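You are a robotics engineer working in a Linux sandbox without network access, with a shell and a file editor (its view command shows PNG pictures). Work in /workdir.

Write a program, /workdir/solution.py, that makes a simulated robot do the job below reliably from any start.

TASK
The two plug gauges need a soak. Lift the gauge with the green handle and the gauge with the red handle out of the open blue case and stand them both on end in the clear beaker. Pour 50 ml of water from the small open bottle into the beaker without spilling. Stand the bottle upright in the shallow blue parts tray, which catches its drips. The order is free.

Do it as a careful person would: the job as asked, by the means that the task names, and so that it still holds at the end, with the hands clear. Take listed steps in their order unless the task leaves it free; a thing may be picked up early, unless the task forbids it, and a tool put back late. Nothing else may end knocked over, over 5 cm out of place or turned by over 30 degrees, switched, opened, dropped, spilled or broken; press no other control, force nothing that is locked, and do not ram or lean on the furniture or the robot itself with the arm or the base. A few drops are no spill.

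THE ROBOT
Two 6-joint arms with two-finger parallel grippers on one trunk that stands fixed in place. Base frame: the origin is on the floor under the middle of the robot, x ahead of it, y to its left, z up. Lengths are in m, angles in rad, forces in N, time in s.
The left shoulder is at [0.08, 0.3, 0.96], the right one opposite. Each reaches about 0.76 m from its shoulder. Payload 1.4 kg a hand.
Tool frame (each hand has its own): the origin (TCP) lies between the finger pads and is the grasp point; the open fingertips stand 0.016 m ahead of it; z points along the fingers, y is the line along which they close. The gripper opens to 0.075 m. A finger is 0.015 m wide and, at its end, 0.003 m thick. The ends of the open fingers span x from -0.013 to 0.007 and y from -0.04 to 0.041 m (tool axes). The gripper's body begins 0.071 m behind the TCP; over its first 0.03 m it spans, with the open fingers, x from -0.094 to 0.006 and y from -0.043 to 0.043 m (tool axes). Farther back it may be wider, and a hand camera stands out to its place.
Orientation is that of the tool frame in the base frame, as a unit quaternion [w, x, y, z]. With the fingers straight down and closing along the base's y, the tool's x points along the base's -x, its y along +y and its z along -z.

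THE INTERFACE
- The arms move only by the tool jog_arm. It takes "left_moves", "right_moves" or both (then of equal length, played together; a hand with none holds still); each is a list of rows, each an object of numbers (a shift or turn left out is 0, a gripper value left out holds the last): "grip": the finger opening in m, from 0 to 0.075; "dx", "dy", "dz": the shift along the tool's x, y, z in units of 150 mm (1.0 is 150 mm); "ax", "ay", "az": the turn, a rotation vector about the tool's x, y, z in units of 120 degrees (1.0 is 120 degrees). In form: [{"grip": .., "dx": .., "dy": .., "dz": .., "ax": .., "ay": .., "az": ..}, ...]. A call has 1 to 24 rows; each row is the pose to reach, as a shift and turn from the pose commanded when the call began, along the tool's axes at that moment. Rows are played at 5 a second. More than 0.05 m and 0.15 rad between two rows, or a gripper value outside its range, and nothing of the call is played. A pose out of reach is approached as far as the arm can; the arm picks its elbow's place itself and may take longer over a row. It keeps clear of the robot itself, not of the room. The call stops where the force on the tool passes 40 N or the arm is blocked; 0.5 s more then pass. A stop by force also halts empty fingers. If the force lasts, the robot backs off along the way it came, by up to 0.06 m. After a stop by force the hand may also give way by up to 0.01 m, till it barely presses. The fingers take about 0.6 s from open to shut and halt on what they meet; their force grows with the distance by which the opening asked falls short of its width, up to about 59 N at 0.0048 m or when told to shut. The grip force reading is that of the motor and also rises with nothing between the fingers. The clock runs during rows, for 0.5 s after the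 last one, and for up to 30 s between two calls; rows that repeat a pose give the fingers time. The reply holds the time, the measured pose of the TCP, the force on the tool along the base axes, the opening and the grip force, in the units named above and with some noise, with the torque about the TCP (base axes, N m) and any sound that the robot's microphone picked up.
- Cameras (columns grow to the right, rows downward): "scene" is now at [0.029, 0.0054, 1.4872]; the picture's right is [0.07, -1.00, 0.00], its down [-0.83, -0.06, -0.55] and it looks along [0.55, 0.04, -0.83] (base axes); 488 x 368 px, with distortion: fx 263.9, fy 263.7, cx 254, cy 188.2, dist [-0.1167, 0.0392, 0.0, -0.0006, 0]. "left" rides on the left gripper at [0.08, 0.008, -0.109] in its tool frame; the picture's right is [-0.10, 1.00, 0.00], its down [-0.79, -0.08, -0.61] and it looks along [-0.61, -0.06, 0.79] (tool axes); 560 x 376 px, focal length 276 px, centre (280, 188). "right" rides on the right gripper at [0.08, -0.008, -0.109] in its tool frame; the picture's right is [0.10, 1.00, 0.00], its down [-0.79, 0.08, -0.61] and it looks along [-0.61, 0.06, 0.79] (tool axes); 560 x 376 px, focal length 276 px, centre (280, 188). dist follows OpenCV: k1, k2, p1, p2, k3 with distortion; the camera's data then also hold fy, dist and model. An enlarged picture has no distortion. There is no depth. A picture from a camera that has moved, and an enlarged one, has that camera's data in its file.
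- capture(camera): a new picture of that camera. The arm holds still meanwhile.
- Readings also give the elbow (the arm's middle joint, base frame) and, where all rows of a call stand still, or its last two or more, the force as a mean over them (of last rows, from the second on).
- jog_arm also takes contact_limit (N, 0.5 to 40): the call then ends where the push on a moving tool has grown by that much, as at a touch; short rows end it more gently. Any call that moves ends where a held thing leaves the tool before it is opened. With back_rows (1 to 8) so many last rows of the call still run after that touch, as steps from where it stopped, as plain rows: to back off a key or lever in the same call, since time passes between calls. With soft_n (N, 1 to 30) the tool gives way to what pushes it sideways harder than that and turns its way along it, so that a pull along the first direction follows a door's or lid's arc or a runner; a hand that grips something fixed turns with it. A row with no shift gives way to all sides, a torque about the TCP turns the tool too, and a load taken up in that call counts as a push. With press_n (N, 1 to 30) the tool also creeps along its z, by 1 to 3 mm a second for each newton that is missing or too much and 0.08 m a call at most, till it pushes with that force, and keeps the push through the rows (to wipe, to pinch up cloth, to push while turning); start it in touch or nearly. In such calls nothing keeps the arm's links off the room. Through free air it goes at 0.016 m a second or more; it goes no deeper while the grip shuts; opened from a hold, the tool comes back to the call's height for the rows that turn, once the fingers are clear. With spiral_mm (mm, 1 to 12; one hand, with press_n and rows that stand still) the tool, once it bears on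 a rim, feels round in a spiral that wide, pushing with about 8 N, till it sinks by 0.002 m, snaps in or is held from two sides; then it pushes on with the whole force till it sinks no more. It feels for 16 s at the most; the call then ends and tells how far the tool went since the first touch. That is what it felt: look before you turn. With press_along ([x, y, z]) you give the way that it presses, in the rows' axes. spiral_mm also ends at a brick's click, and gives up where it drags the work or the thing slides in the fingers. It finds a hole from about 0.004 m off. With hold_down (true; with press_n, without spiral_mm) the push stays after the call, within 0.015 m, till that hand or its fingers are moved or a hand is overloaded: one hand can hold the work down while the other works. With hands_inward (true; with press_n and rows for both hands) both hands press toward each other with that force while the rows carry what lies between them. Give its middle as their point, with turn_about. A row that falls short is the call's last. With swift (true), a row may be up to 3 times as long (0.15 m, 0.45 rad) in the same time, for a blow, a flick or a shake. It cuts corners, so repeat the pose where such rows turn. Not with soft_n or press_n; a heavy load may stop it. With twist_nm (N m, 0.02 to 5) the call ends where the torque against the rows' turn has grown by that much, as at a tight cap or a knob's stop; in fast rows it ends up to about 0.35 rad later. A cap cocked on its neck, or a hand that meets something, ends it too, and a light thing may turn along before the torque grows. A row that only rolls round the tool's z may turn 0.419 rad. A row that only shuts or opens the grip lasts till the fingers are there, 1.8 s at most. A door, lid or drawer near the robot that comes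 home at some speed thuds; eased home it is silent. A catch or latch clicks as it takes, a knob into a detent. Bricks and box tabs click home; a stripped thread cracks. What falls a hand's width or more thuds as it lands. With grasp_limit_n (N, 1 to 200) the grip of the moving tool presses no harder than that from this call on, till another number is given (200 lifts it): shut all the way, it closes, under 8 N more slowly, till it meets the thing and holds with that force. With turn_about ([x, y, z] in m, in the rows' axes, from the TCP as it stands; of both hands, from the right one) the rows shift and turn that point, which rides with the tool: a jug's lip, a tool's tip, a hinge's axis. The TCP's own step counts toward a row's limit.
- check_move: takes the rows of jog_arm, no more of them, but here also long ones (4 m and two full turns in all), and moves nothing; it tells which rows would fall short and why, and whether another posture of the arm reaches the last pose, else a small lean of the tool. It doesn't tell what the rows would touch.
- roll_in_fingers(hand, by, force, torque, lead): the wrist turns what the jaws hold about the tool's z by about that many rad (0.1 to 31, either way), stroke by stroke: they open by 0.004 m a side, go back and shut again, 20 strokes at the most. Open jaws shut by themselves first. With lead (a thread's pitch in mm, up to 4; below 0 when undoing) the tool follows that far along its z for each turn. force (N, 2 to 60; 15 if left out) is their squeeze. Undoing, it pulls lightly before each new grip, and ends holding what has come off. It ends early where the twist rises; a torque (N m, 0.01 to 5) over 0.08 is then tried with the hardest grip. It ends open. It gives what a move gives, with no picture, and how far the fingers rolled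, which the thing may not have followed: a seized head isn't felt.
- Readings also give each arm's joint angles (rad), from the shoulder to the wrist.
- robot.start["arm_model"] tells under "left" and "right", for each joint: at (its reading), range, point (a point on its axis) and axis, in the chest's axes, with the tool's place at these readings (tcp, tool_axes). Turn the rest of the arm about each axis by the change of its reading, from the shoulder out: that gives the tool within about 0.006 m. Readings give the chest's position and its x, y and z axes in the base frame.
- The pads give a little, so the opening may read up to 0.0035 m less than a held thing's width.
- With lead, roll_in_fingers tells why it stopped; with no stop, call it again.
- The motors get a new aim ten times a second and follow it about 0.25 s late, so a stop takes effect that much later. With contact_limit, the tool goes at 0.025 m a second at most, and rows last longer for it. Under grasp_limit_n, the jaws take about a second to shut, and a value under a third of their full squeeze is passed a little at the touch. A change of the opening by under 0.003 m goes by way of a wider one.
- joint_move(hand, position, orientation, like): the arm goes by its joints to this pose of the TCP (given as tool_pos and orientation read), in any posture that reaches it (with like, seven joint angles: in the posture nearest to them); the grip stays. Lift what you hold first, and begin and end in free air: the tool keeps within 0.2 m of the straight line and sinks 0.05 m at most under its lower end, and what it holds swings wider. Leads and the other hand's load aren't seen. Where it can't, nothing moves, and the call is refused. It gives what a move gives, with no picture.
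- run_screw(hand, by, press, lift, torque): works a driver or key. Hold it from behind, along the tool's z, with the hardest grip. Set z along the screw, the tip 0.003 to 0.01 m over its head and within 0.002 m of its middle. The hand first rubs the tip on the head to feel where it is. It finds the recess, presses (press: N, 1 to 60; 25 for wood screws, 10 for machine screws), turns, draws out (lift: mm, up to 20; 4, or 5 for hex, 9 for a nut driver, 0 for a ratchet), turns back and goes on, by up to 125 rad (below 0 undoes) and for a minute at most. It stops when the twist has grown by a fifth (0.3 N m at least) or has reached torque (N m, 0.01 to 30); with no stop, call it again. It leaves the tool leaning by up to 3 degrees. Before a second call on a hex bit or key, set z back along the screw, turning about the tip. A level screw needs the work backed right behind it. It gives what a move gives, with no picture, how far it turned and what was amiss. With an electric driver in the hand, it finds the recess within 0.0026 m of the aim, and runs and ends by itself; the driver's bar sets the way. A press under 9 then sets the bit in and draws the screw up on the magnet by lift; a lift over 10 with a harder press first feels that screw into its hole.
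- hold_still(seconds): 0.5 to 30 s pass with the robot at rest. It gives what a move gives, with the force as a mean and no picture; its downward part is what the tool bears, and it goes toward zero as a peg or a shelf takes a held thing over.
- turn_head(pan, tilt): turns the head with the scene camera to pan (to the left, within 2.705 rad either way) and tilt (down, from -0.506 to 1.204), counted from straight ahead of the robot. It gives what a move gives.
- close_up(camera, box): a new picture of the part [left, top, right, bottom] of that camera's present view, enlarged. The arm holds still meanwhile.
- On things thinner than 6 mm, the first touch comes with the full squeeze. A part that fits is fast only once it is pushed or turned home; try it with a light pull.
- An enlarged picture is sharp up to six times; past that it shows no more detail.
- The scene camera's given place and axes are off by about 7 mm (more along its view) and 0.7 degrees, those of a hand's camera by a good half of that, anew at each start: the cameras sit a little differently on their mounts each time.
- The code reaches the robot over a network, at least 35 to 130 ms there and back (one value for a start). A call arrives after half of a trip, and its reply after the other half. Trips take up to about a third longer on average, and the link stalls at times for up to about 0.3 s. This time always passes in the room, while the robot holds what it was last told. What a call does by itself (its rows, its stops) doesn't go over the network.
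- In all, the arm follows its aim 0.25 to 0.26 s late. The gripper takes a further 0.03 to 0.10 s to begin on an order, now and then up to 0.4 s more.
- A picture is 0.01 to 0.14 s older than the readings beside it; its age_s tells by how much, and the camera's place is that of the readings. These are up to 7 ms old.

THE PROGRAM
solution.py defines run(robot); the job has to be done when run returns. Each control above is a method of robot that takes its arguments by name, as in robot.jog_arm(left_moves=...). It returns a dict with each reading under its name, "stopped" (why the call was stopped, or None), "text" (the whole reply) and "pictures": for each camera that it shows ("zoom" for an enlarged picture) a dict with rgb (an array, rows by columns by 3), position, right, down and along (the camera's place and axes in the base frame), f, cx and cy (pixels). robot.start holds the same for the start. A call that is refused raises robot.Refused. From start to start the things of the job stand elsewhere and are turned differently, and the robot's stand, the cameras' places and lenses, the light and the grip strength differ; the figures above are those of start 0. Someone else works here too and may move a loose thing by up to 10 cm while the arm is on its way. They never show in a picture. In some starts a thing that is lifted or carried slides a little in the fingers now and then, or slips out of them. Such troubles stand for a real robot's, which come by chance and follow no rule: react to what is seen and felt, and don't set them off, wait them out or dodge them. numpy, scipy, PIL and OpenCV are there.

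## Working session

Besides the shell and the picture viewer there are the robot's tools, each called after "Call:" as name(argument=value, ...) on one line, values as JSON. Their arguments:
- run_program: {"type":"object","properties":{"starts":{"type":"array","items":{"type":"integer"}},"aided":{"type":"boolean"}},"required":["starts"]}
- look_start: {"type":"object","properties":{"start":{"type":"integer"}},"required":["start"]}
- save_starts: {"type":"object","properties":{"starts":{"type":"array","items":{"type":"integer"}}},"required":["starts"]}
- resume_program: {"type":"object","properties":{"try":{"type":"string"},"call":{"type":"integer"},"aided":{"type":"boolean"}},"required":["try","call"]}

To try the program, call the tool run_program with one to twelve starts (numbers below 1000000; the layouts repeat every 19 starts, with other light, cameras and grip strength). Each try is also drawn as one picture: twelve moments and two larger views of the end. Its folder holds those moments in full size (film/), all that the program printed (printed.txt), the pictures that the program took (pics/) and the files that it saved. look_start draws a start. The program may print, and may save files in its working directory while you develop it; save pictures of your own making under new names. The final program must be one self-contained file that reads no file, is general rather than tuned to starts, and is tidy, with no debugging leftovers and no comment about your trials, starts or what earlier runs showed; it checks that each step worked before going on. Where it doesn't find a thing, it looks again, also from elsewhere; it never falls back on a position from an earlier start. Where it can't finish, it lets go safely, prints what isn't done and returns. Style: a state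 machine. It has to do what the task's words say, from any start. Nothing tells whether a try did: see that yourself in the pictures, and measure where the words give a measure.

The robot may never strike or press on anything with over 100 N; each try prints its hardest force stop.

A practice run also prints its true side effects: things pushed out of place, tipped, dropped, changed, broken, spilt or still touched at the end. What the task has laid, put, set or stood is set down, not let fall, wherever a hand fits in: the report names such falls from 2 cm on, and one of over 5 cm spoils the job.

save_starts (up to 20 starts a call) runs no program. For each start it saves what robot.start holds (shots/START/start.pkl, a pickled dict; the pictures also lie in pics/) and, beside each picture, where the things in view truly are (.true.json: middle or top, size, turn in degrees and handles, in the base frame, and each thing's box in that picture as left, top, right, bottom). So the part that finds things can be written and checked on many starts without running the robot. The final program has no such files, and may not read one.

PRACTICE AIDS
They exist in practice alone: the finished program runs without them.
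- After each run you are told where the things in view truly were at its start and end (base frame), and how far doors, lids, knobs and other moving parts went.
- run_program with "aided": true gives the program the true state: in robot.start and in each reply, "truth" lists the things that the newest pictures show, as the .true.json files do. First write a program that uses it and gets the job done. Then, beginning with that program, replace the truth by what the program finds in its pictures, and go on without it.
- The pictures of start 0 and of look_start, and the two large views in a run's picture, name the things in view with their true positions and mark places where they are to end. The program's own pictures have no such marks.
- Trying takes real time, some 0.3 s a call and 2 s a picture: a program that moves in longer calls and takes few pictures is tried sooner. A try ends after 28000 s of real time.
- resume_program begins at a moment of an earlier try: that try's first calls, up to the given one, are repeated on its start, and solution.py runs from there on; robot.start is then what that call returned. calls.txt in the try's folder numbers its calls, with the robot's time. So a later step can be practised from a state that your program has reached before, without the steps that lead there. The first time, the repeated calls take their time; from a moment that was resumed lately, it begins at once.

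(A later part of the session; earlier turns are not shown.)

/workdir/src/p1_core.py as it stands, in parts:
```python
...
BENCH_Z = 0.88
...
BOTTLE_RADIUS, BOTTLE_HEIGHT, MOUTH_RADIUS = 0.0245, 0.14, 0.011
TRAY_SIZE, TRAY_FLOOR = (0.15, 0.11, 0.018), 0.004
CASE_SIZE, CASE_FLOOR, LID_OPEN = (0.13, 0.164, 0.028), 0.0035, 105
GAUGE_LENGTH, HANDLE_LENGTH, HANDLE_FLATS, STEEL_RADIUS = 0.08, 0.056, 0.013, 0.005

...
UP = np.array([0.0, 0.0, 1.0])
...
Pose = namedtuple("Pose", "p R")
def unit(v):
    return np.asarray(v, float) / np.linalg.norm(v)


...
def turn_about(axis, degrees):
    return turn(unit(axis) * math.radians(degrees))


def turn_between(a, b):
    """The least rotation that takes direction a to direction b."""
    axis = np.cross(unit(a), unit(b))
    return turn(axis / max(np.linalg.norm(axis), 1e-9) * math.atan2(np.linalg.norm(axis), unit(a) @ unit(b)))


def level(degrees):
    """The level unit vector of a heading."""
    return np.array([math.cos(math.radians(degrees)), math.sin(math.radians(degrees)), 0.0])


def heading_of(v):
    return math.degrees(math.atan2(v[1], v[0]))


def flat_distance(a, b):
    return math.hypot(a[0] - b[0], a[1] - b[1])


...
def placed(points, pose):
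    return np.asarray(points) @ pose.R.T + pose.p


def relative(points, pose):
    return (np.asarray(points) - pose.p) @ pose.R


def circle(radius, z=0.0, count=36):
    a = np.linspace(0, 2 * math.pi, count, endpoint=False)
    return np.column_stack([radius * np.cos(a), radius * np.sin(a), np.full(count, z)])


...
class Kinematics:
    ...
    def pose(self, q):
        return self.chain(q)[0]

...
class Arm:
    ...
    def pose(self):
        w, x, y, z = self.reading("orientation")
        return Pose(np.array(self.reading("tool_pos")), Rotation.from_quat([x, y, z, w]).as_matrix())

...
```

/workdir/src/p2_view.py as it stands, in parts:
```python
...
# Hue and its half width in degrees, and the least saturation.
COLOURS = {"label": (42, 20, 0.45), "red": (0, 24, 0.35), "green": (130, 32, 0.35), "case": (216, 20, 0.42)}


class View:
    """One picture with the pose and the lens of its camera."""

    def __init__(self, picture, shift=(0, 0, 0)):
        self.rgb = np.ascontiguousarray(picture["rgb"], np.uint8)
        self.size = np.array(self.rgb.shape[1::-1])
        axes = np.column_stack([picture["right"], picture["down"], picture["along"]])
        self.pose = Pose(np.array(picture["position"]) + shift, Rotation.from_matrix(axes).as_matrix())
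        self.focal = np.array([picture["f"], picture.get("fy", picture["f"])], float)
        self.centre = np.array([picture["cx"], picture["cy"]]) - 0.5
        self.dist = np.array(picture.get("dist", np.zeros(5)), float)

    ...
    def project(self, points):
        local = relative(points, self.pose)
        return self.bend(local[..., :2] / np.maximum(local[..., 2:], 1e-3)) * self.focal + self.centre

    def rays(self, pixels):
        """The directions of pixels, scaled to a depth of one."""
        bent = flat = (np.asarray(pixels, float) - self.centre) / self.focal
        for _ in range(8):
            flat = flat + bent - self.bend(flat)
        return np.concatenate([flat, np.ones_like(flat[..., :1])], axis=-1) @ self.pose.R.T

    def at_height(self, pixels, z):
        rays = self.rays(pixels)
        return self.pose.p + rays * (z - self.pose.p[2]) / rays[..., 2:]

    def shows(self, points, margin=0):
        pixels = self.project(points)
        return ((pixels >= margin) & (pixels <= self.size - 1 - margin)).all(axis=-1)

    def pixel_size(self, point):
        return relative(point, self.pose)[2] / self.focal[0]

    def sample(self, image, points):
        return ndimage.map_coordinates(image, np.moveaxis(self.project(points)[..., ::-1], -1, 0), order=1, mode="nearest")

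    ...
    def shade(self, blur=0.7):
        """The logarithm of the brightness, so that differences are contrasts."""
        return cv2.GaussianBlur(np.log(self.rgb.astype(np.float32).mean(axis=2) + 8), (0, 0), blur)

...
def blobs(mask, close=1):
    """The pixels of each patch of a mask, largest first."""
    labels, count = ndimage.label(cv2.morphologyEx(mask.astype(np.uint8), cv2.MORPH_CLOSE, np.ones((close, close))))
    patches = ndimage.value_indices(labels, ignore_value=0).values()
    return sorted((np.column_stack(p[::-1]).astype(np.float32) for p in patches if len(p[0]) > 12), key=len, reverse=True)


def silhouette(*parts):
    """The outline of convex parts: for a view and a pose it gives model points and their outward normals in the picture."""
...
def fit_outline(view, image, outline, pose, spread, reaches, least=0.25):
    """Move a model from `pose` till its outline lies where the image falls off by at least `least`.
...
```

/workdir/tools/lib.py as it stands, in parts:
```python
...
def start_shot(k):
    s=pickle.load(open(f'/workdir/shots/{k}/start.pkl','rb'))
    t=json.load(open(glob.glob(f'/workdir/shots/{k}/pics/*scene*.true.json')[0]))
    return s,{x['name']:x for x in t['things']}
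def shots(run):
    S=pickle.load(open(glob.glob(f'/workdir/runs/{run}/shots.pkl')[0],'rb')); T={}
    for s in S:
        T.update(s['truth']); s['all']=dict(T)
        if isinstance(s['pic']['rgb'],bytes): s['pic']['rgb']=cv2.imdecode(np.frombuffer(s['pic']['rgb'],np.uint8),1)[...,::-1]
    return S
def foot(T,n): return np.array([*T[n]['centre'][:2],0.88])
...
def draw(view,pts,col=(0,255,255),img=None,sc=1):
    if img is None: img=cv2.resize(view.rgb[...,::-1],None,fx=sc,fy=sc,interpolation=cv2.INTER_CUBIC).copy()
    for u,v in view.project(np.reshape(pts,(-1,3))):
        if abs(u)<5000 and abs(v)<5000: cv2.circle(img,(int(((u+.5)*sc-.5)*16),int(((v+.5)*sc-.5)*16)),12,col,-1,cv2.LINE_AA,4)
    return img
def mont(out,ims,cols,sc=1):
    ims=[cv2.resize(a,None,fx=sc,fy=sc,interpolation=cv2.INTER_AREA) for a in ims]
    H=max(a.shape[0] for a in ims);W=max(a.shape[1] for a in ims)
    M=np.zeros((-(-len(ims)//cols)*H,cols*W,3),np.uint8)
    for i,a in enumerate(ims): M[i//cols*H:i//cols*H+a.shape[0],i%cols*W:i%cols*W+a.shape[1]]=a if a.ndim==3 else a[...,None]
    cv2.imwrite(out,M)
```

View /workdir/view/a.png

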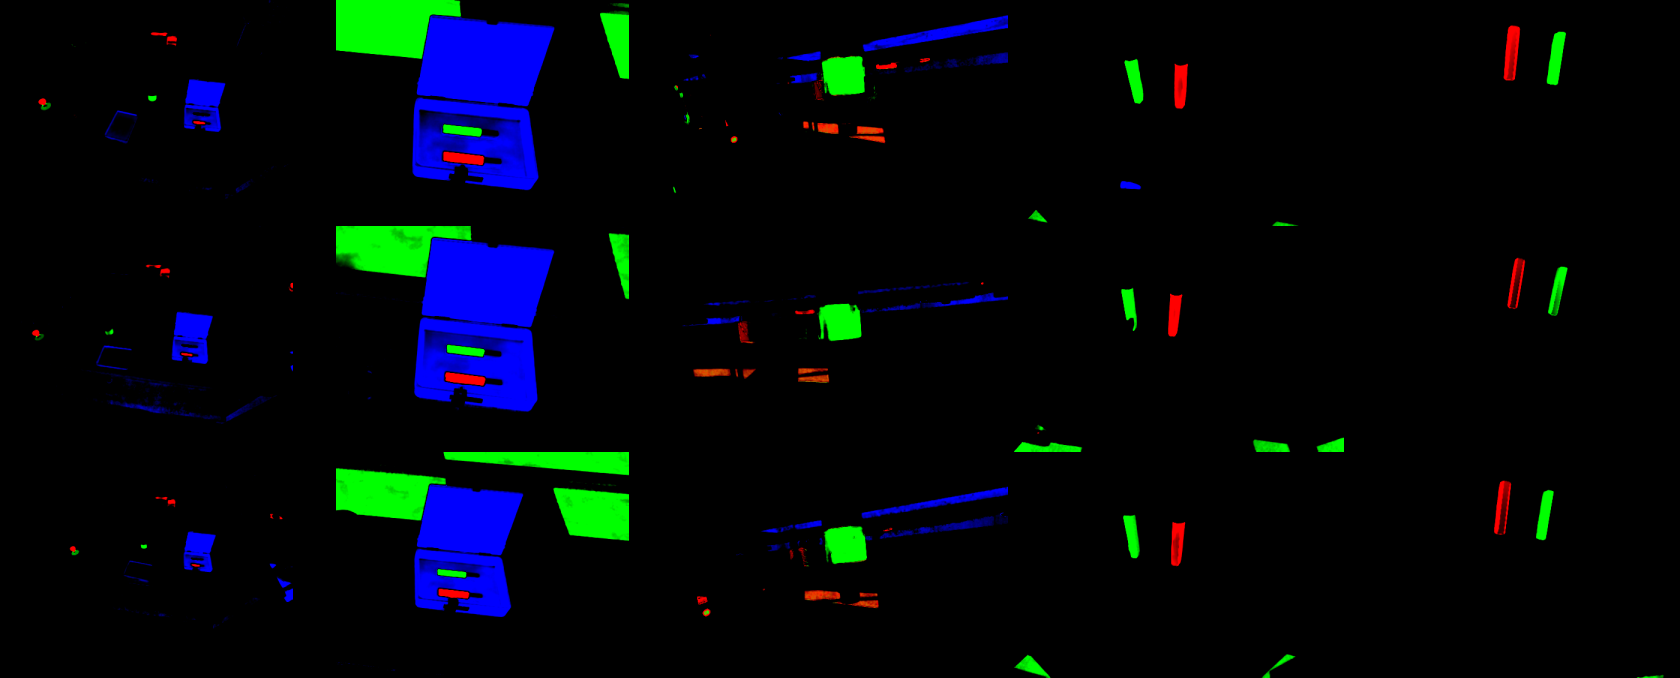

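```bash
cd /workdir; sed -i 's/"red": (0, 24, 0.35), "green": (130, 32, 0.35)/"red": (0, 22, 0.24), "green": (130, 30, 0.26)/' src/p2_view.py
cat > src/p3_find.py <<'EOF'


# ------------------------------------------------------------------------------------------------------------ things

def corners(size, pose=Pose(np.zeros(3), np.eye(3))):
    return placed(np.array(list(itertools.product((-0.5, 0.5), repeat=3))) * size, pose)


def standing(point, yaw=0.0, z=BENCH_Z):
    return Pose(np.array([point[0], point[1], z]), turn_about(UP, yaw))


def on_bench(points):
    (x0, x1), (y0, y1) = WORK_AREA
    return (x0 < points[..., 0]) & (points[..., 0] < x1) & (y0 < points[..., 1]) & (points[..., 1] < y1)


def flat_box(view, pixels, z):
    """Middle, length, width and heading of a patch that lies level at a height."""
    points = view.at_height(cv2.convexHull(pixels)[:, 0], z)
    (x, y), (a, b), angle = cv2.minAreaRect(points[:, :2].astype(np.float32))
    return np.array([x, y, z]), max(a, b), min(a, b), angle + (90 if a < b else 0)


def best_of(fits, least):
    """The pose of the best fit, or None if even that is poor."""
    best = max(fits, key=lambda fit: fit.share, default=None)
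    return best.pose if best is not None and best.share >= least else None


# Models. The bottle, the beaker, the tray and the case have their origin in the middle of their foot, with z up; the
# case's x points to its hinge. A gauge has its origin in the middle of its handle, with x toward the steel end.
LABEL = np.r_[circle(BOTTLE_RADIUS, LABEL_SPAN[0]), circle(BOTTLE_RADIUS, LABEL_SPAN[1])]
TRAY = corners(TRAY_SIZE) + [0, 0, TRAY_SIZE[2] / 2]
CASE_BOX = Pose(np.array([0, 0, CASE_SIZE[2] / 2]), np.eye(3))
CASE_LID = Pose(np.array([0.087, 0, 0.091]), turn_about([0, 1, 0], LID_OPEN - 90))
HANDLE = np.array([(end * HANDLE_LENGTH / 2, y, z) for end in (-1, 1) for y, z, _ in circle(HANDLE_FLATS / 3 ** 0.5, 0, 6)])


def find_tray(view):
    bench = circle(0.1, BENCH_Z) * [1, 3, 1] + [0.52, 0, 0]
    logs = [np.log(cv2.GaussianBlur(c.astype(np.float32), (0, 0), 0.6) + 8) for c in cv2.split(view.rgb)]
    red, green, blue = (c - np.median(view.sample(c, bench)) for c in logs)
    tint = np.clip(np.minimum.reduce([(green - red) / 0.12 - 0.3, (blue - green) / 0.05 + 2.5, green / 0.3 + 1.8]), 0, 1)
    fits = []
    for patch in blobs(tint > 0.5, 3):
        middle, length, width, yaw = flat_box(view, patch, BENCH_Z + TRAY_SIZE[2] / 2)
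        if on_bench(middle) and 0.1 < length < 0.2 and 0.07 < width < 0.15:
            fits += [fit_outline(view, tint, silhouette(TRAY), standing(middle, yaw + extra), (0.02, 0.02, 0, 0, 0, 0.3), (6, 3))
                     for extra in (0, 90)]
    return best_of(fits, 0.55)


def find_case(view):
    paint, outline = view.paint("case"), silhouette(corners(CASE_SIZE, CASE_BOX), corners(LID_SIZE, CASE_LID))
    for patch in blobs(paint > 0.5, 3)[:3]:
        middle = view.at_height(patch.mean(axis=0), BENCH_Z + 0.05)
        if on_bench(middle) and len(patch) * view.pixel_size(middle) ** 2 > 0.012:
            guesses = [standing(middle - 0.04 * level(yaw), yaw) for yaw in range(0, 360, 30)]
            return best_of((fit_outline(view, paint, outline, guess, (0.03, 0.03, 0, 0, 0, 0.3), (12, 6, 3))
                            for guess in guesses), 0.4)
    return None


def spot_bottles(view):
    """Places where a label's colour shows in a wide view."""
    patches = blobs(view.paint("label") > 0.5, 3)
    places = [(view.at_height(p.mean(axis=0), BENCH_Z + np.mean(LABEL_SPAN)), len(p)) for p in patches]
    return [standing(p + 0.01 * unit(p * [1, 1, 0])) for p, area in places if on_bench(p) and area * view.pixel_size(p) ** 2 > 2e-4]


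def fit_standing_bottle(view, guess):
    return fit_outline(view, view.paint("label"), silhouette(LABEL), guess, (0.02, 0.02, 0, 0, 0, 0), (24, 12, 6, 3))


def aimed_at(view, pose, point, patch):
    """A pose swung about the camera till a point of the model shows in the middle of a patch."""
    low, high = patch.min(axis=0), patch.max(axis=0)
    swing = turn_between(placed(point, pose) - view.pose.p, view.rays((low + high) / 2))
    return Pose(view.pose.p + swing @ (pose.p - view.pose.p), swing @ pose.R)


def fit_near_bottle(view, guess, within):
    """The bottle in a hand's view, where its label shows within some distance of the guess."""
    paint, middle = view.paint("label"), np.array([0, 0, np.mean(LABEL_SPAN)])
    size = view.pixel_size(placed(middle, guess))
    guesses = [aimed_at(view, guess, middle, patch) for patch in blobs(paint > 0.5, 5) if len(patch) * size ** 2 > 4e-4]
    return best_of((fit_outline(view, paint, silhouette(LABEL), g, (0.02, 0.02, 0.02, 0.05, 0.05, 0), (16, 10, 6, 3))
                    for g in guesses if np.linalg.norm(g.p - guess.p) < within), 0.45)


def steel_first(view, pose):
    """A gauge's pose with x toward the end where the shiny steel shows."""
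    shade = view.shade()
    strip = np.array([[(HANDLE_LENGTH / 2 + x, y, 0) for y in np.linspace(-0.007, 0.007, 15)] for x in np.linspace(0.007, 0.019, 7)])
    ways = [pose, Pose(pose.p, pose.R @ turn_about(UP, 180))]
    return max(ways, key=lambda way: np.median(np.abs(np.diff(view.sample(shade, placed(strip, way)), 2)).mean(axis=1)))


def spot_gauges(view, colour):
    """Poses of the patches that could be a gauge's handle lying down."""
    boxes = [flat_box(view, patch, BENCH_Z + 0.01) for patch in blobs(view.paint(colour) > 0.5, 2)]
    return [Pose(middle, turn_about(UP, yaw)) for middle, length, width, yaw in boxes
            if on_bench(middle) and 0.025 < length < 0.085 and width < 0.032]


def fit_lying_gauge(view, colour, guess, spread):
    return fit_outline(view, view.paint(colour), silhouette(HANDLE), guess, spread, (12, 6, 3, 2))


def rings(*bands, arc=180):
    """The outline of dark level bands (inner radius, outer radius, height), within an arc of the side far from the camera."""
    def outline(view, pose):
        spokes = circle(1, 0, 60)
        spokes = spokes[spokes @ unit(-relative(view.pose.p, pose) * [1, 1, 0]) >= math.cos(math.radians(arc))]
        points, normals = [], []
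        for inner, outer, height in bands:
            for radius, side in ((inner, -1), (outer, 1)):
                edge = spokes * radius + height * UP
                along = view.project(placed(edge + 1e-4 * np.cross(UP, spokes), pose)) - view.project(placed(edge, pose))
                points.append(edge)
                normals.append(side * along @ [[0, 1], [-1, 0]])
        return np.concatenate(points), np.concatenate(normals)
    return outline


def ring_scores(view, band, places):
    """How well a dark band shows where `places` puts the points of a beaker, for each of its many choices."""
    inner, outer, height = band
    shade = view.shade(0.5)
    width = 2 * int(0.005 / view.pixel_size(np.median(places(np.zeros((1, 3))), axis=0)[0])) + 3
    dark = np.minimum(cv2.morphologyEx(shade, cv2.MORPH_BLACKHAT, np.ones((width, width))), 0.25)
    on, *off = (view.sample(dark, places(circle((inner + outer) / 2 + beside, height, 18))).mean(axis=1) for beside in (0, -0.007, 0.007))
    return on - np.mean(off, axis=0)


def spot_beakers(view):
    """The likeliest places of the beaker in a wide view: it shows as a dark ring in its foot and a dark rim."""
    grid = np.stack(np.meshgrid(*(np.arange(*span, 0.003) for span in WORK_AREA), [BENCH_Z]), axis=-1).reshape(-1, 3)
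    scores = ring_scores(view, FOOT_RING, lambda points: grid[:, None] + points)
    grid, scores = grid[np.argsort(scores)[-1500:]], np.sort(scores)[-1500:]
    scores += ring_scores(view, RIM, lambda points: grid[:, None] + points)
    places = []
    for place in grid[np.argsort(-scores)]:
        if len(places) < 3 and all(flat_distance(place, other) > 0.03 for other in places):
            places.append(place)
    return [standing(place) for place in places]


def fit_standing_beaker(view, guess):
    return fit_outline(view, -view.shade(), rings(FOOT_RING, RIM), guess, (0.01, 0.01, 0, 0, 0, 0), (14, 7, 3), 0.12)
EOF
python - <<'EOF'
s=open('/workdir/src/p1_core.py').read()
s=s.replace('''GAUGE_LENGTH,''','''LID_SIZE, LABEL_SPAN = (0.012, 0.164, 0.132), (0.051, 0.090)
FOOT_RING, RIM = (0.021, 0.025, 0.001), (0.034, 0.036, 0.094)  # inner radius, outer radius, height
WORK_AREA = (0.28, 0.74), (-0.45, 0.55)
GAUGE_LENGTH,''',1)
open('/workdir/src/p1_core.py','w').write(s)
EOF
cat > /tmp/t3.py <<'EOF'
exec(open('/workdir/tools/lib.py').read())
def err(p,T,n):
    if p is None: return 'None'
    if n not in T: return '?'
    return str(np.round((p.p[:2]-T[n]['centre'][:2])*1000).astype(int).tolist())
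for k in range(19):
    s,T=start_shot(k); v=View(s['pictures']['scene']); t0=time.time()
    tr=find_tray(v); t1=time.time(); c=find_case(v); t2=time.time(); b=spot_bottles(v); K=spot_beakers(v); t3=time.time()
    print(k,'tray',err(tr,T,'blue parts tray'),tr and 'blue parts tray' in T and round((heading_of(tr.R[:,0])-T['blue parts tray']['yaw']+90)%180-90),'case',err(c,T,'blue gauge case'),c and round(heading_of(c.R[:,0])),
      'bot',*[err(x,T,'small water bottle') for x in b],'beak',*[err(x,T,'sample beaker') for x in K[:2]],'red',*[err(x,T,'red plug gauge') for x in spot_gauges(v,'red')],'green',*[err(x,T,'green plug gauge') for x in spot_gauges(v,'green')],f'{t1-t0:.1f} {t2-t1:.1f} {t3-t2:.1f}')
EOF
python /tmp/t3.py
```

```text
0 tray [5, 3] 1 case [3, -4] 1 bot [-8, -2] beak [1, -1] [-113, -286] red [2, 4] green [4, 5] 0.2 0.9 0.7
1 tray [-8, 0] -1 case [-8, -2] 3 bot [-24, -1] beak [-12, -1] [-96, -403] red [-12, 9] green [-11, 8] 0.2 0.9 0.6
2 tray [91, -398] 70 case [5, -8] 0 bot [-18, -10] beak [-2, -5] [7, -116] red [-5, 2] green [-5, 4] 0.1 1.2 0.7
3 tray [1, -2] -2 case ? 0 bot beak [-6, 1] [-30, -173] red [-7, 9] green [-5, 9] 0.1 0.9 0.7
4 tray [2, 16] 0 case [7, 17] 2 bot [-15, 16] beak [0, 16] [-66, -440] red [-3, 25] green 0.2 1.2 0.7
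5 tray [102, -331] -90 case [-3, 1] -1 bot beak [-7, 0] [95, 309] red [-10, 10] green [-10, 9] 0.2 1.0 0.8
6 tray [2, 2] 0 case [-7, -2] 3 bot beak [2, 3] [17, -90] red [-1, 10] green [-1, 9] 0.2 1.1 0.7
7 tray [20, 9] 0 case [10, 2] 0 bot [5, 11] beak [12, 5] [-129, 266] red [11, 11] green [13, 10] 0.2 0.9 0.6
8 tray [92, -334] 2 case [-14, -2] 3 bot beak [-9, 0] [-57, -354] red [-9, 8] green [-8, 6] 0.1 0.9 0.6
9 tray [5, 7] 1 case ? 2 bot [-5, 0] beak [7, 4] [64, 418] red [4, 11] green [6, 10] 0.2 1.0 0.6
10 tray [13, -4] -1 case [6, 0] -2 bot beak [3, -5] [-84, 217] red [-1, 4] green [0, 6] 0.2 0.8 0.6
11 tray [1, 2] -1 case [1, 2] 0 bot [-13, -6] beak [-5, 1] [-59, -116] red [-6, 12] green [-7, 11] 0.2 1.5 0.8
12 tray [96, -384] -12 case [8, -4] 0 bot [3, -19] beak [3, -3] [-114, 342] red [3, 5] green [3, 5] 0.2 0.9 0.7
13 tray [14, 0] 1 case [9, -4] 1 bot [1, -4] beak [12, -3] [-216, 219] red [9, 5] green [12, 5] 0.2 0.9 0.7
14 tray [0, 3] -1 case [5, 1] 0 bot beak [-1, 2] [-127, -205] red [-2, 10] green [-2, 11] 0.2 1.2 0.6
15 tray [79, -471] 87 case [-3, -3] 1 bot [-21, -16] beak [-11, -1] [-104, -157] red [-12, 7] green 0.2 1.1 0.6
16 tray [7, -2] 1 case [12, -5] 0 bot [-8, -2] beak [5, -3] [-175, -324] red [4, 4] green [3, 2] 0.2 0.8 0.6
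17 tray [-7, 3] 0 case [-12, 5] 0 bot [-22, -5] beak [-14, 6] [-179, 294] red [-17, 14] green [-16, 13] 0.1 0.8 0.6
18 tray [95, -356] 18 case [1, -1] 0 bot [-17, -6] beak [-5, -2] [-263, -419] red [-10, 8] green [-6, 9] 0.1 1.1 0.6
```

```bash
cd /workdir; python - <<'EOF'
s=open('/workdir/src/p3_find.py').read()
s=s.replace('''    fits = []
    for patch in blobs(tint > 0.5, 3):''','''    case, fits = view.paint("case"), []
    for patch in blobs(tint > 0.5, 3):''')
s=s.replace('''        if on_bench(middle) and 0.1 < length < 0.2 and 0.07 < width < 0.15:''','''        pale = view.sample(case, circle(0.035) + middle).mean() < 0.3
        if pale and on_bench(middle) and 0.1 < length < 0.2 and 0.07 < width < 0.15:''')
open('/workdir/src/p3_find.py','w').write(s)
EOF
cat > /tmp/t4.py <<'EOF'
exec(open('/workdir/tools/lib.py').read())
ims=[]
for k in range(19):
    s,T=start_shot(k); v=View(s['pictures']['scene'])
    tr=find_tray(v); print(k, None if tr is None else tr.p[:2]-T['blue parts tray']['centre'][:2] if 'blue parts tray' in T else '?',end='; ')
    if 'small water bottle' not in T: continue
    u,w=np.round(v.project(foot(T,'small water bottle')+[0,0,.07])).astype(int)
    a=v.rgb[w-20:w+20,u-15:u+15,::-1]; m=v.paint('label')[w-20:w+20,u-15:u+15]
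    ims.append(cv2.resize(np.vstack([a,np.dstack([m*255]*3).astype(np.uint8)]),None,fx=3,fy=3,interpolation=0))
mont('view/a.png',ims,19)
EOF
python /tmp/t4.py
```

```text
0 [0.0051 0.0031]; 1 [-0.0082  0.0005]; 2 [ 0.0911 -0.3985]; 3 [ 0.0015 -0.0018]; 4 [0.0016 0.0155]; 5 [-0.004   0.0001]; 6 [0.0019 0.0025]; 7 [0.0204 0.0087]; 8 None; 9 [0.0052 0.007 ]; 10 [ 0.0133 -0.0045]; 11 [0.0006 0.0022]; 12 None; 13 [0.0135 0.0004]; 14 [-0.0002  0.003 ]; 15 [-0.0022 -0.0073]; 16 [ 0.0074 -0.0018]; 17 [-0.0069  0.0027]; 18 [-0.003   0.0002]; 
```

View /workdir/view/a.png

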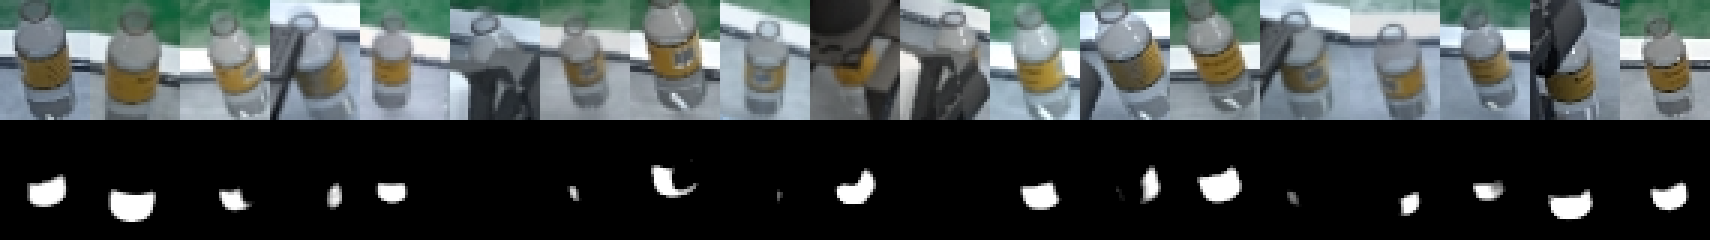

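```bash
cd /workdir; python - <<'EOF'
s=open('/workdir/src/p2_view.py').read()
s=s.replace('''        self.rgb = np.ascontiguousarray(picture["rgb"], np.uint8)
''','''        self.rgb = white_balanced(np.asarray(picture["rgb"], np.float32))
''')
s=s.replace('''class View:''','''def white_balanced(rgb):
    pixels = rgb[::4, ::4].reshape(-1, 3)
    most = pixels.max(axis=1)
    grey = pixels[(most > 60) & (most < 235) & (pixels.min(axis=1) > 0.7 * most)]
    return rgb if len(grey) < 300 else rgb / np.median(grey / grey.mean(axis=1, keepdims=True), axis=0)


class View:''')
s=s.replace('self.rgb.astype(np.float32)','self.rgb')
s=s.replace('''{"label": (42, 20, 0.45), "red": (0, 22, 0.24), "green": (130, 30, 0.26), "case": (216, 20, 0.42)}''','''{"label": (43, 17, 0.45), "faint label": (40, 22, 0.2), "red": (0, 22, 0.27), "green": (128, 30, 0.27),
           "case": (216, 20, 0.33)}''')
open('/workdir/src/p2_view.py','w').write(s)
s=open('/workdir/src/p3_find.py').read()
a=s.index('def find_tray'); b=s.index('def find_case')
s=s[:a]+'''def find_tray(view, case):
    red, green, blue = cv2.split(np.log(cv2.GaussianBlur(view.rgb, (0, 0), 0.6) + 8))
    light = green - np.median(green)
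    tint = np.clip(np.minimum.reduce([(green - red) / 0.12 - 0.35, (blue - green) / 0.05 + 2.5, light / 0.3 + 1]), 0, 1)
    fits = []
    for patch in blobs(tint > 0.5, 3):
        middle, length, width, yaw = flat_box(view, patch, BENCH_Z + TRAY_SIZE[2] / 2)
        if on_bench(middle) and 0.1 < length < 0.2 and 0.07 < width < 0.15 and flat_distance(middle, case.p) > 0.1:
            fits += [fit_outline(view, tint, silhouette(TRAY), standing(middle, yaw + extra), (0.02, 0.02, 0, 0, 0, 0.3), (6, 3))
                     for extra in (0, 90)]
    return best_of(fits, 0.55)


'''+s[b:]
s=s.replace('patches = blobs(view.paint("label") > 0.5, 3)','patches = blobs(view.paint("faint label") > 0.5, 5)')
open('/workdir/src/p3_find.py','w').write(s)
s=open('/workdir/tools/lib.py').read()
s=s.replace('cv2.resize(view.rgb[...,::-1],','cv2.resize(np.clip(view.rgb[...,::-1],0,255).astype(np.uint8),')
open('/workdir/tools/lib.py','w').write(s)
EOF
sed -i 's/tr=find_tray(v); t1=time.time(); c=find_case(v);/c=find_case(v); t1=time.time(); tr=find_tray(v,c);/; s/,f.{t1-t0.*$/)/' /tmp/t3.py; python /tmp/t3.py
cat > /tmp/t5.py <<'EOF'
exec(open('/workdir/tools/lib.py').read())
ims=[]
mm=lambda v:np.round(np.array(v)*1000,1)
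for run in ('007_start1','007_start3','007_start4'):
    S={s['tag']:s for s in shots(run)}; T=S['scene']['all']
    v=View(S['scene']['pic']); c=find_case(v); tr=find_tray(v,c)
    z=View(S['s_bottle']['pic']); b=fit_standing_bottle(z,spot_bottles(v)[0]); ims.append(draw(z,placed(LABEL,b.pose),sc=2)[100:660,200:760])
    z=View(S['s_beaker']['pic']); k=fit_standing_beaker(z,spot_beakers(v)[0]); ims.append(draw(z,placed(rings(FOOT_RING,RIM)(z,k.pose)[0],k.pose),sc=2)[100:660,200:760])
    print(run,'bottle',mm(b.pose.p-foot(T,'small water bottle')),b.share,'beaker',mm(k.pose.p-foot(T,'sample beaker')),k.share,'tray',mm(tr.p-foot(T,'blue parts tray')))
    z=View(S['s_case']['pic']); im=None
    for col in ('red','green'):
        g=fit_lying_gauge(z,col,spot_gauges(z,col)[0],(.01,.01,0,0,0,.1)); p=steel_first(z,g.pose)
        print('  ',col,mm(placed([0.012,0,0],p)-T[col+' plug gauge']['centre']),round(heading_of(p.R[:,0])),g.share)
        im=draw(z,placed(silhouette(HANDLE)(z,p)[0],p),img=im,sc=2)
    ims.append(im[150:710,200:760])
mont('view/a.png',[ims[i] for i in (0,1,2,6,7,8)],3)
EOF
python /tmp/t5.py
```

```text
0 tray [3, 2] -1 case [7, -4] 0 bot [-5, -2] [-167, 247] beak [1, -1] [-113, -286] red [0, 4] [-46, 603] green [4, 4]
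1 tray [-13, 1] 0 case [-5, 0] 1 bot [-22, 0] beak [-12, -1] [-96, -403] red [-12, 9] green [-12, 9]
2 tray [0, -8] -1 case [4, -8] 1 bot [-13, -13] beak [-2, -5] [7, -116] red [-5, 2] green [-5, 3]
007_start1 bottle [-14.2   1.5   0. ] 0.3625 beaker [-12.6  -0.5   0. ] 0.6 tray [-12.5   0.5   0. ]
   red [-9.8  1.9  0. ] -89 0.8375
   green [-9.4  2.7  0. ] -87 0.475
007_start3 bottle [-5.8 -3.3  0. ] 0.325 beaker [-4.1  1.2  0. ] 0.4666666666666667 tray [-3.3 -2.   0. ]
   red [-2.8 -0.4  0. ] -90 0.8375
   green [-2.6  2.   0. ] -87 0.475Traceback (most recent call last):
  File "/tmp/t3.py", line 8, in <module>
    c=find_case(v); t1=time.time(); tr=find_tray(v,c); t2=time.time(); b=spot_bottles(v); K=spot_beakers(v); t3=time.time()
                                       ~~~~~~~~~^^^^^
  File "parts", line 529, in find_tray
AttributeError: 'NoneType' object has no attribute 'p'
Traceback (most recent call last):
  File "/tmp/t5.py", line 9, in <module>
    print(run,'bottle',mm(b.pose.p-foot(T,'small water bottle')),b.share,'beaker',mm(k.pose.p-foot(T,'sample beaker')),k.share,'tray',mm(tr.p-foot(T,'blue parts tray')))
                                                                                                                                              ~~~~^^^^^^^^^^^^^^^^^^^^^
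  File "<string>", line 17, in foot
KeyError: 'blue parts tray'
```

```bash
cd /workdir; cat > /tmp/t6.py <<'EOF'
exec(open('/workdir/tools/lib.py').read())
def hsv(v): return cv2.split(cv2.cvtColor(v.rgb,cv2.COLOR_RGB2HSV))
for run in ('007_start1','007_start3','007_start4'):
    S={s['tag']:s for s in shots(run)}
    for tag in ('s_case','r_g1','r_g2','s_bottle','l_near'):
        v=View(S[tag]['pic']); h,s,val=hsv(v); o=f'{run[-1]} {tag:8s}'
        for name,lo,hi in (('G',95,180),('R',-25,20),('Y',20,65),('B',195,240)):
            hh=np.where(h>300,h-360,h)
            for p in blobs((hh>lo)&(hh<hi)&(s>.3)&(val>25))[:(3 if name=='G' and tag=='s_case' else 1)]:
                if len(p)<400: continue
                i=p[:,1].astype(int),p[:,0].astype(int)
                o+=f" {name}{len(p)} h{np.percentile(hh[i],[5,50,95]).round().astype(int)} s{np.percentile(s[i],[10,50]).round(2)}"
        print(o)
EOF
python /tmp/t6.py; sed -i "s/,'tray',mm(tr.p-foot(T,'blue parts tray')))/)/" /tmp/t5.py; python /tmp/t5.py | tail -3
```

```text
1 s_case   G15297 h[139 145 153] s[0.53 0.66] G3409 h[142 148 152] s[0.56 0.7 ] G956 h[135 141 161] s[0.6 0.8] R1064 h[-14   1   4] s[0.7  0.85] B49437 h[214 216 219] s[0.39 0.57]
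1 r_g1     G1544 h[135 141 165] s[0.58 0.72] R1491 h[-19   3   6] s[0.47 0.59] Y420 h[34 39 42] s[0.42 0.64] B38091 h[214 217 219] s[0.32 0.42]
1 r_g2     G1834 h[137 139 162] s[0.56 0.68] R1886 h[-17   4   8] s[0.43 0.52] B38872 h[214 216 217] s[0.56 0.58]
1 s_bottle G64411 h[133 144 152] s[0.38 0.6 ] Y4976 h[34 38 40] s[0.5  0.71]
1 l_near   G4443 h[139 144 148] s[0.37 0.44] R490 h[17 18 20] s[0.39 0.48] Y4185 h[34 40 42] s[0.58 0.81] B15521 h[213 217 219] s[0.34 0.43]
3 s_case   G13143 h[138 145 153] s[0.47 0.6 ] G2230 h[142 148 153] s[0.51 0.65] G967 h[136 144 169] s[0.61 0.8 ] R1038 h[-16   0   4] s[0.67 0.82] B25286 h[214 216 217] s[0.55 0.57]
3 r_g1     G1284 h[123 129 142] s[0.35 0.38] R1306 h[-18   4   8] s[0.57 0.67] B34343 h[215 216 217] s[0.55 0.58]
3 r_g2     G1380 h[132 144 169] s[0.33 0.55] R1612 h[-18   6  12] s[0.42 0.51] B42098 h[215 216 217] s[0.55 0.58]
3 s_bottle G24671 h[133 142 151] s[0.33 0.51] Y4710 h[32 36 39] s[0.47 0.62] B3519 h[211 215 216] s[0.34 0.44]
3 l_near   G688 h[144 148 154] s[0.32 0.35] R566 h[18 19 20] s[0.46 0.51] Y4063 h[37 42 46] s[0.53 0.78] B7706 h[212 214 216] s[0.36 0.45]
4 s_case   G11496 h[139 146 153] s[0.52 0.65] G8825 h[140 145 152] s[0.5  0.64] G7876 h[140 146 153] s[0.53 0.66] R620 h[-16   0   4] s[0.65 0.83] B28395 h[214 216 218] s[0.39 0.56]
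4 r_g1     G1515 h[136 145 166] s[0.59 0.72] R1476 h[-19   5   9] s[0.5 0.6] B36469 h[213 216 219] s[0.34 0.41]
4 r_g2     G1649 h[137 141 165] s[0.56 0.72] R1864 h[-15   6  13] s[0.43 0.51] B46556 h[215 216 217] s[0.55 0.57]
4 s_bottle G57448 h[136 145 153] s[0.41 0.59] Y3000 h[33 38 40] s[0.54 0.75] B2719 h[212 215 217] s[0.35 0.46]
4 l_near   G2872 h[141 145 151] s[0.35 0.43] R809 h[17 19 20] s[0.44 0.51] Y3879 h[35 41 43] s[0.56 0.81] B15194 h[211 216 219] s[0.36 0.46]
007_start4 bottle [-124.6  412.7    0. ] 0.0 beaker [ 0.  18.2  0. ] 0.5583333333333333
   red [ 1.7 20.8  0. ] -90 0.75
   green [ 2.8 22.1  0. ] -85 0.425
```

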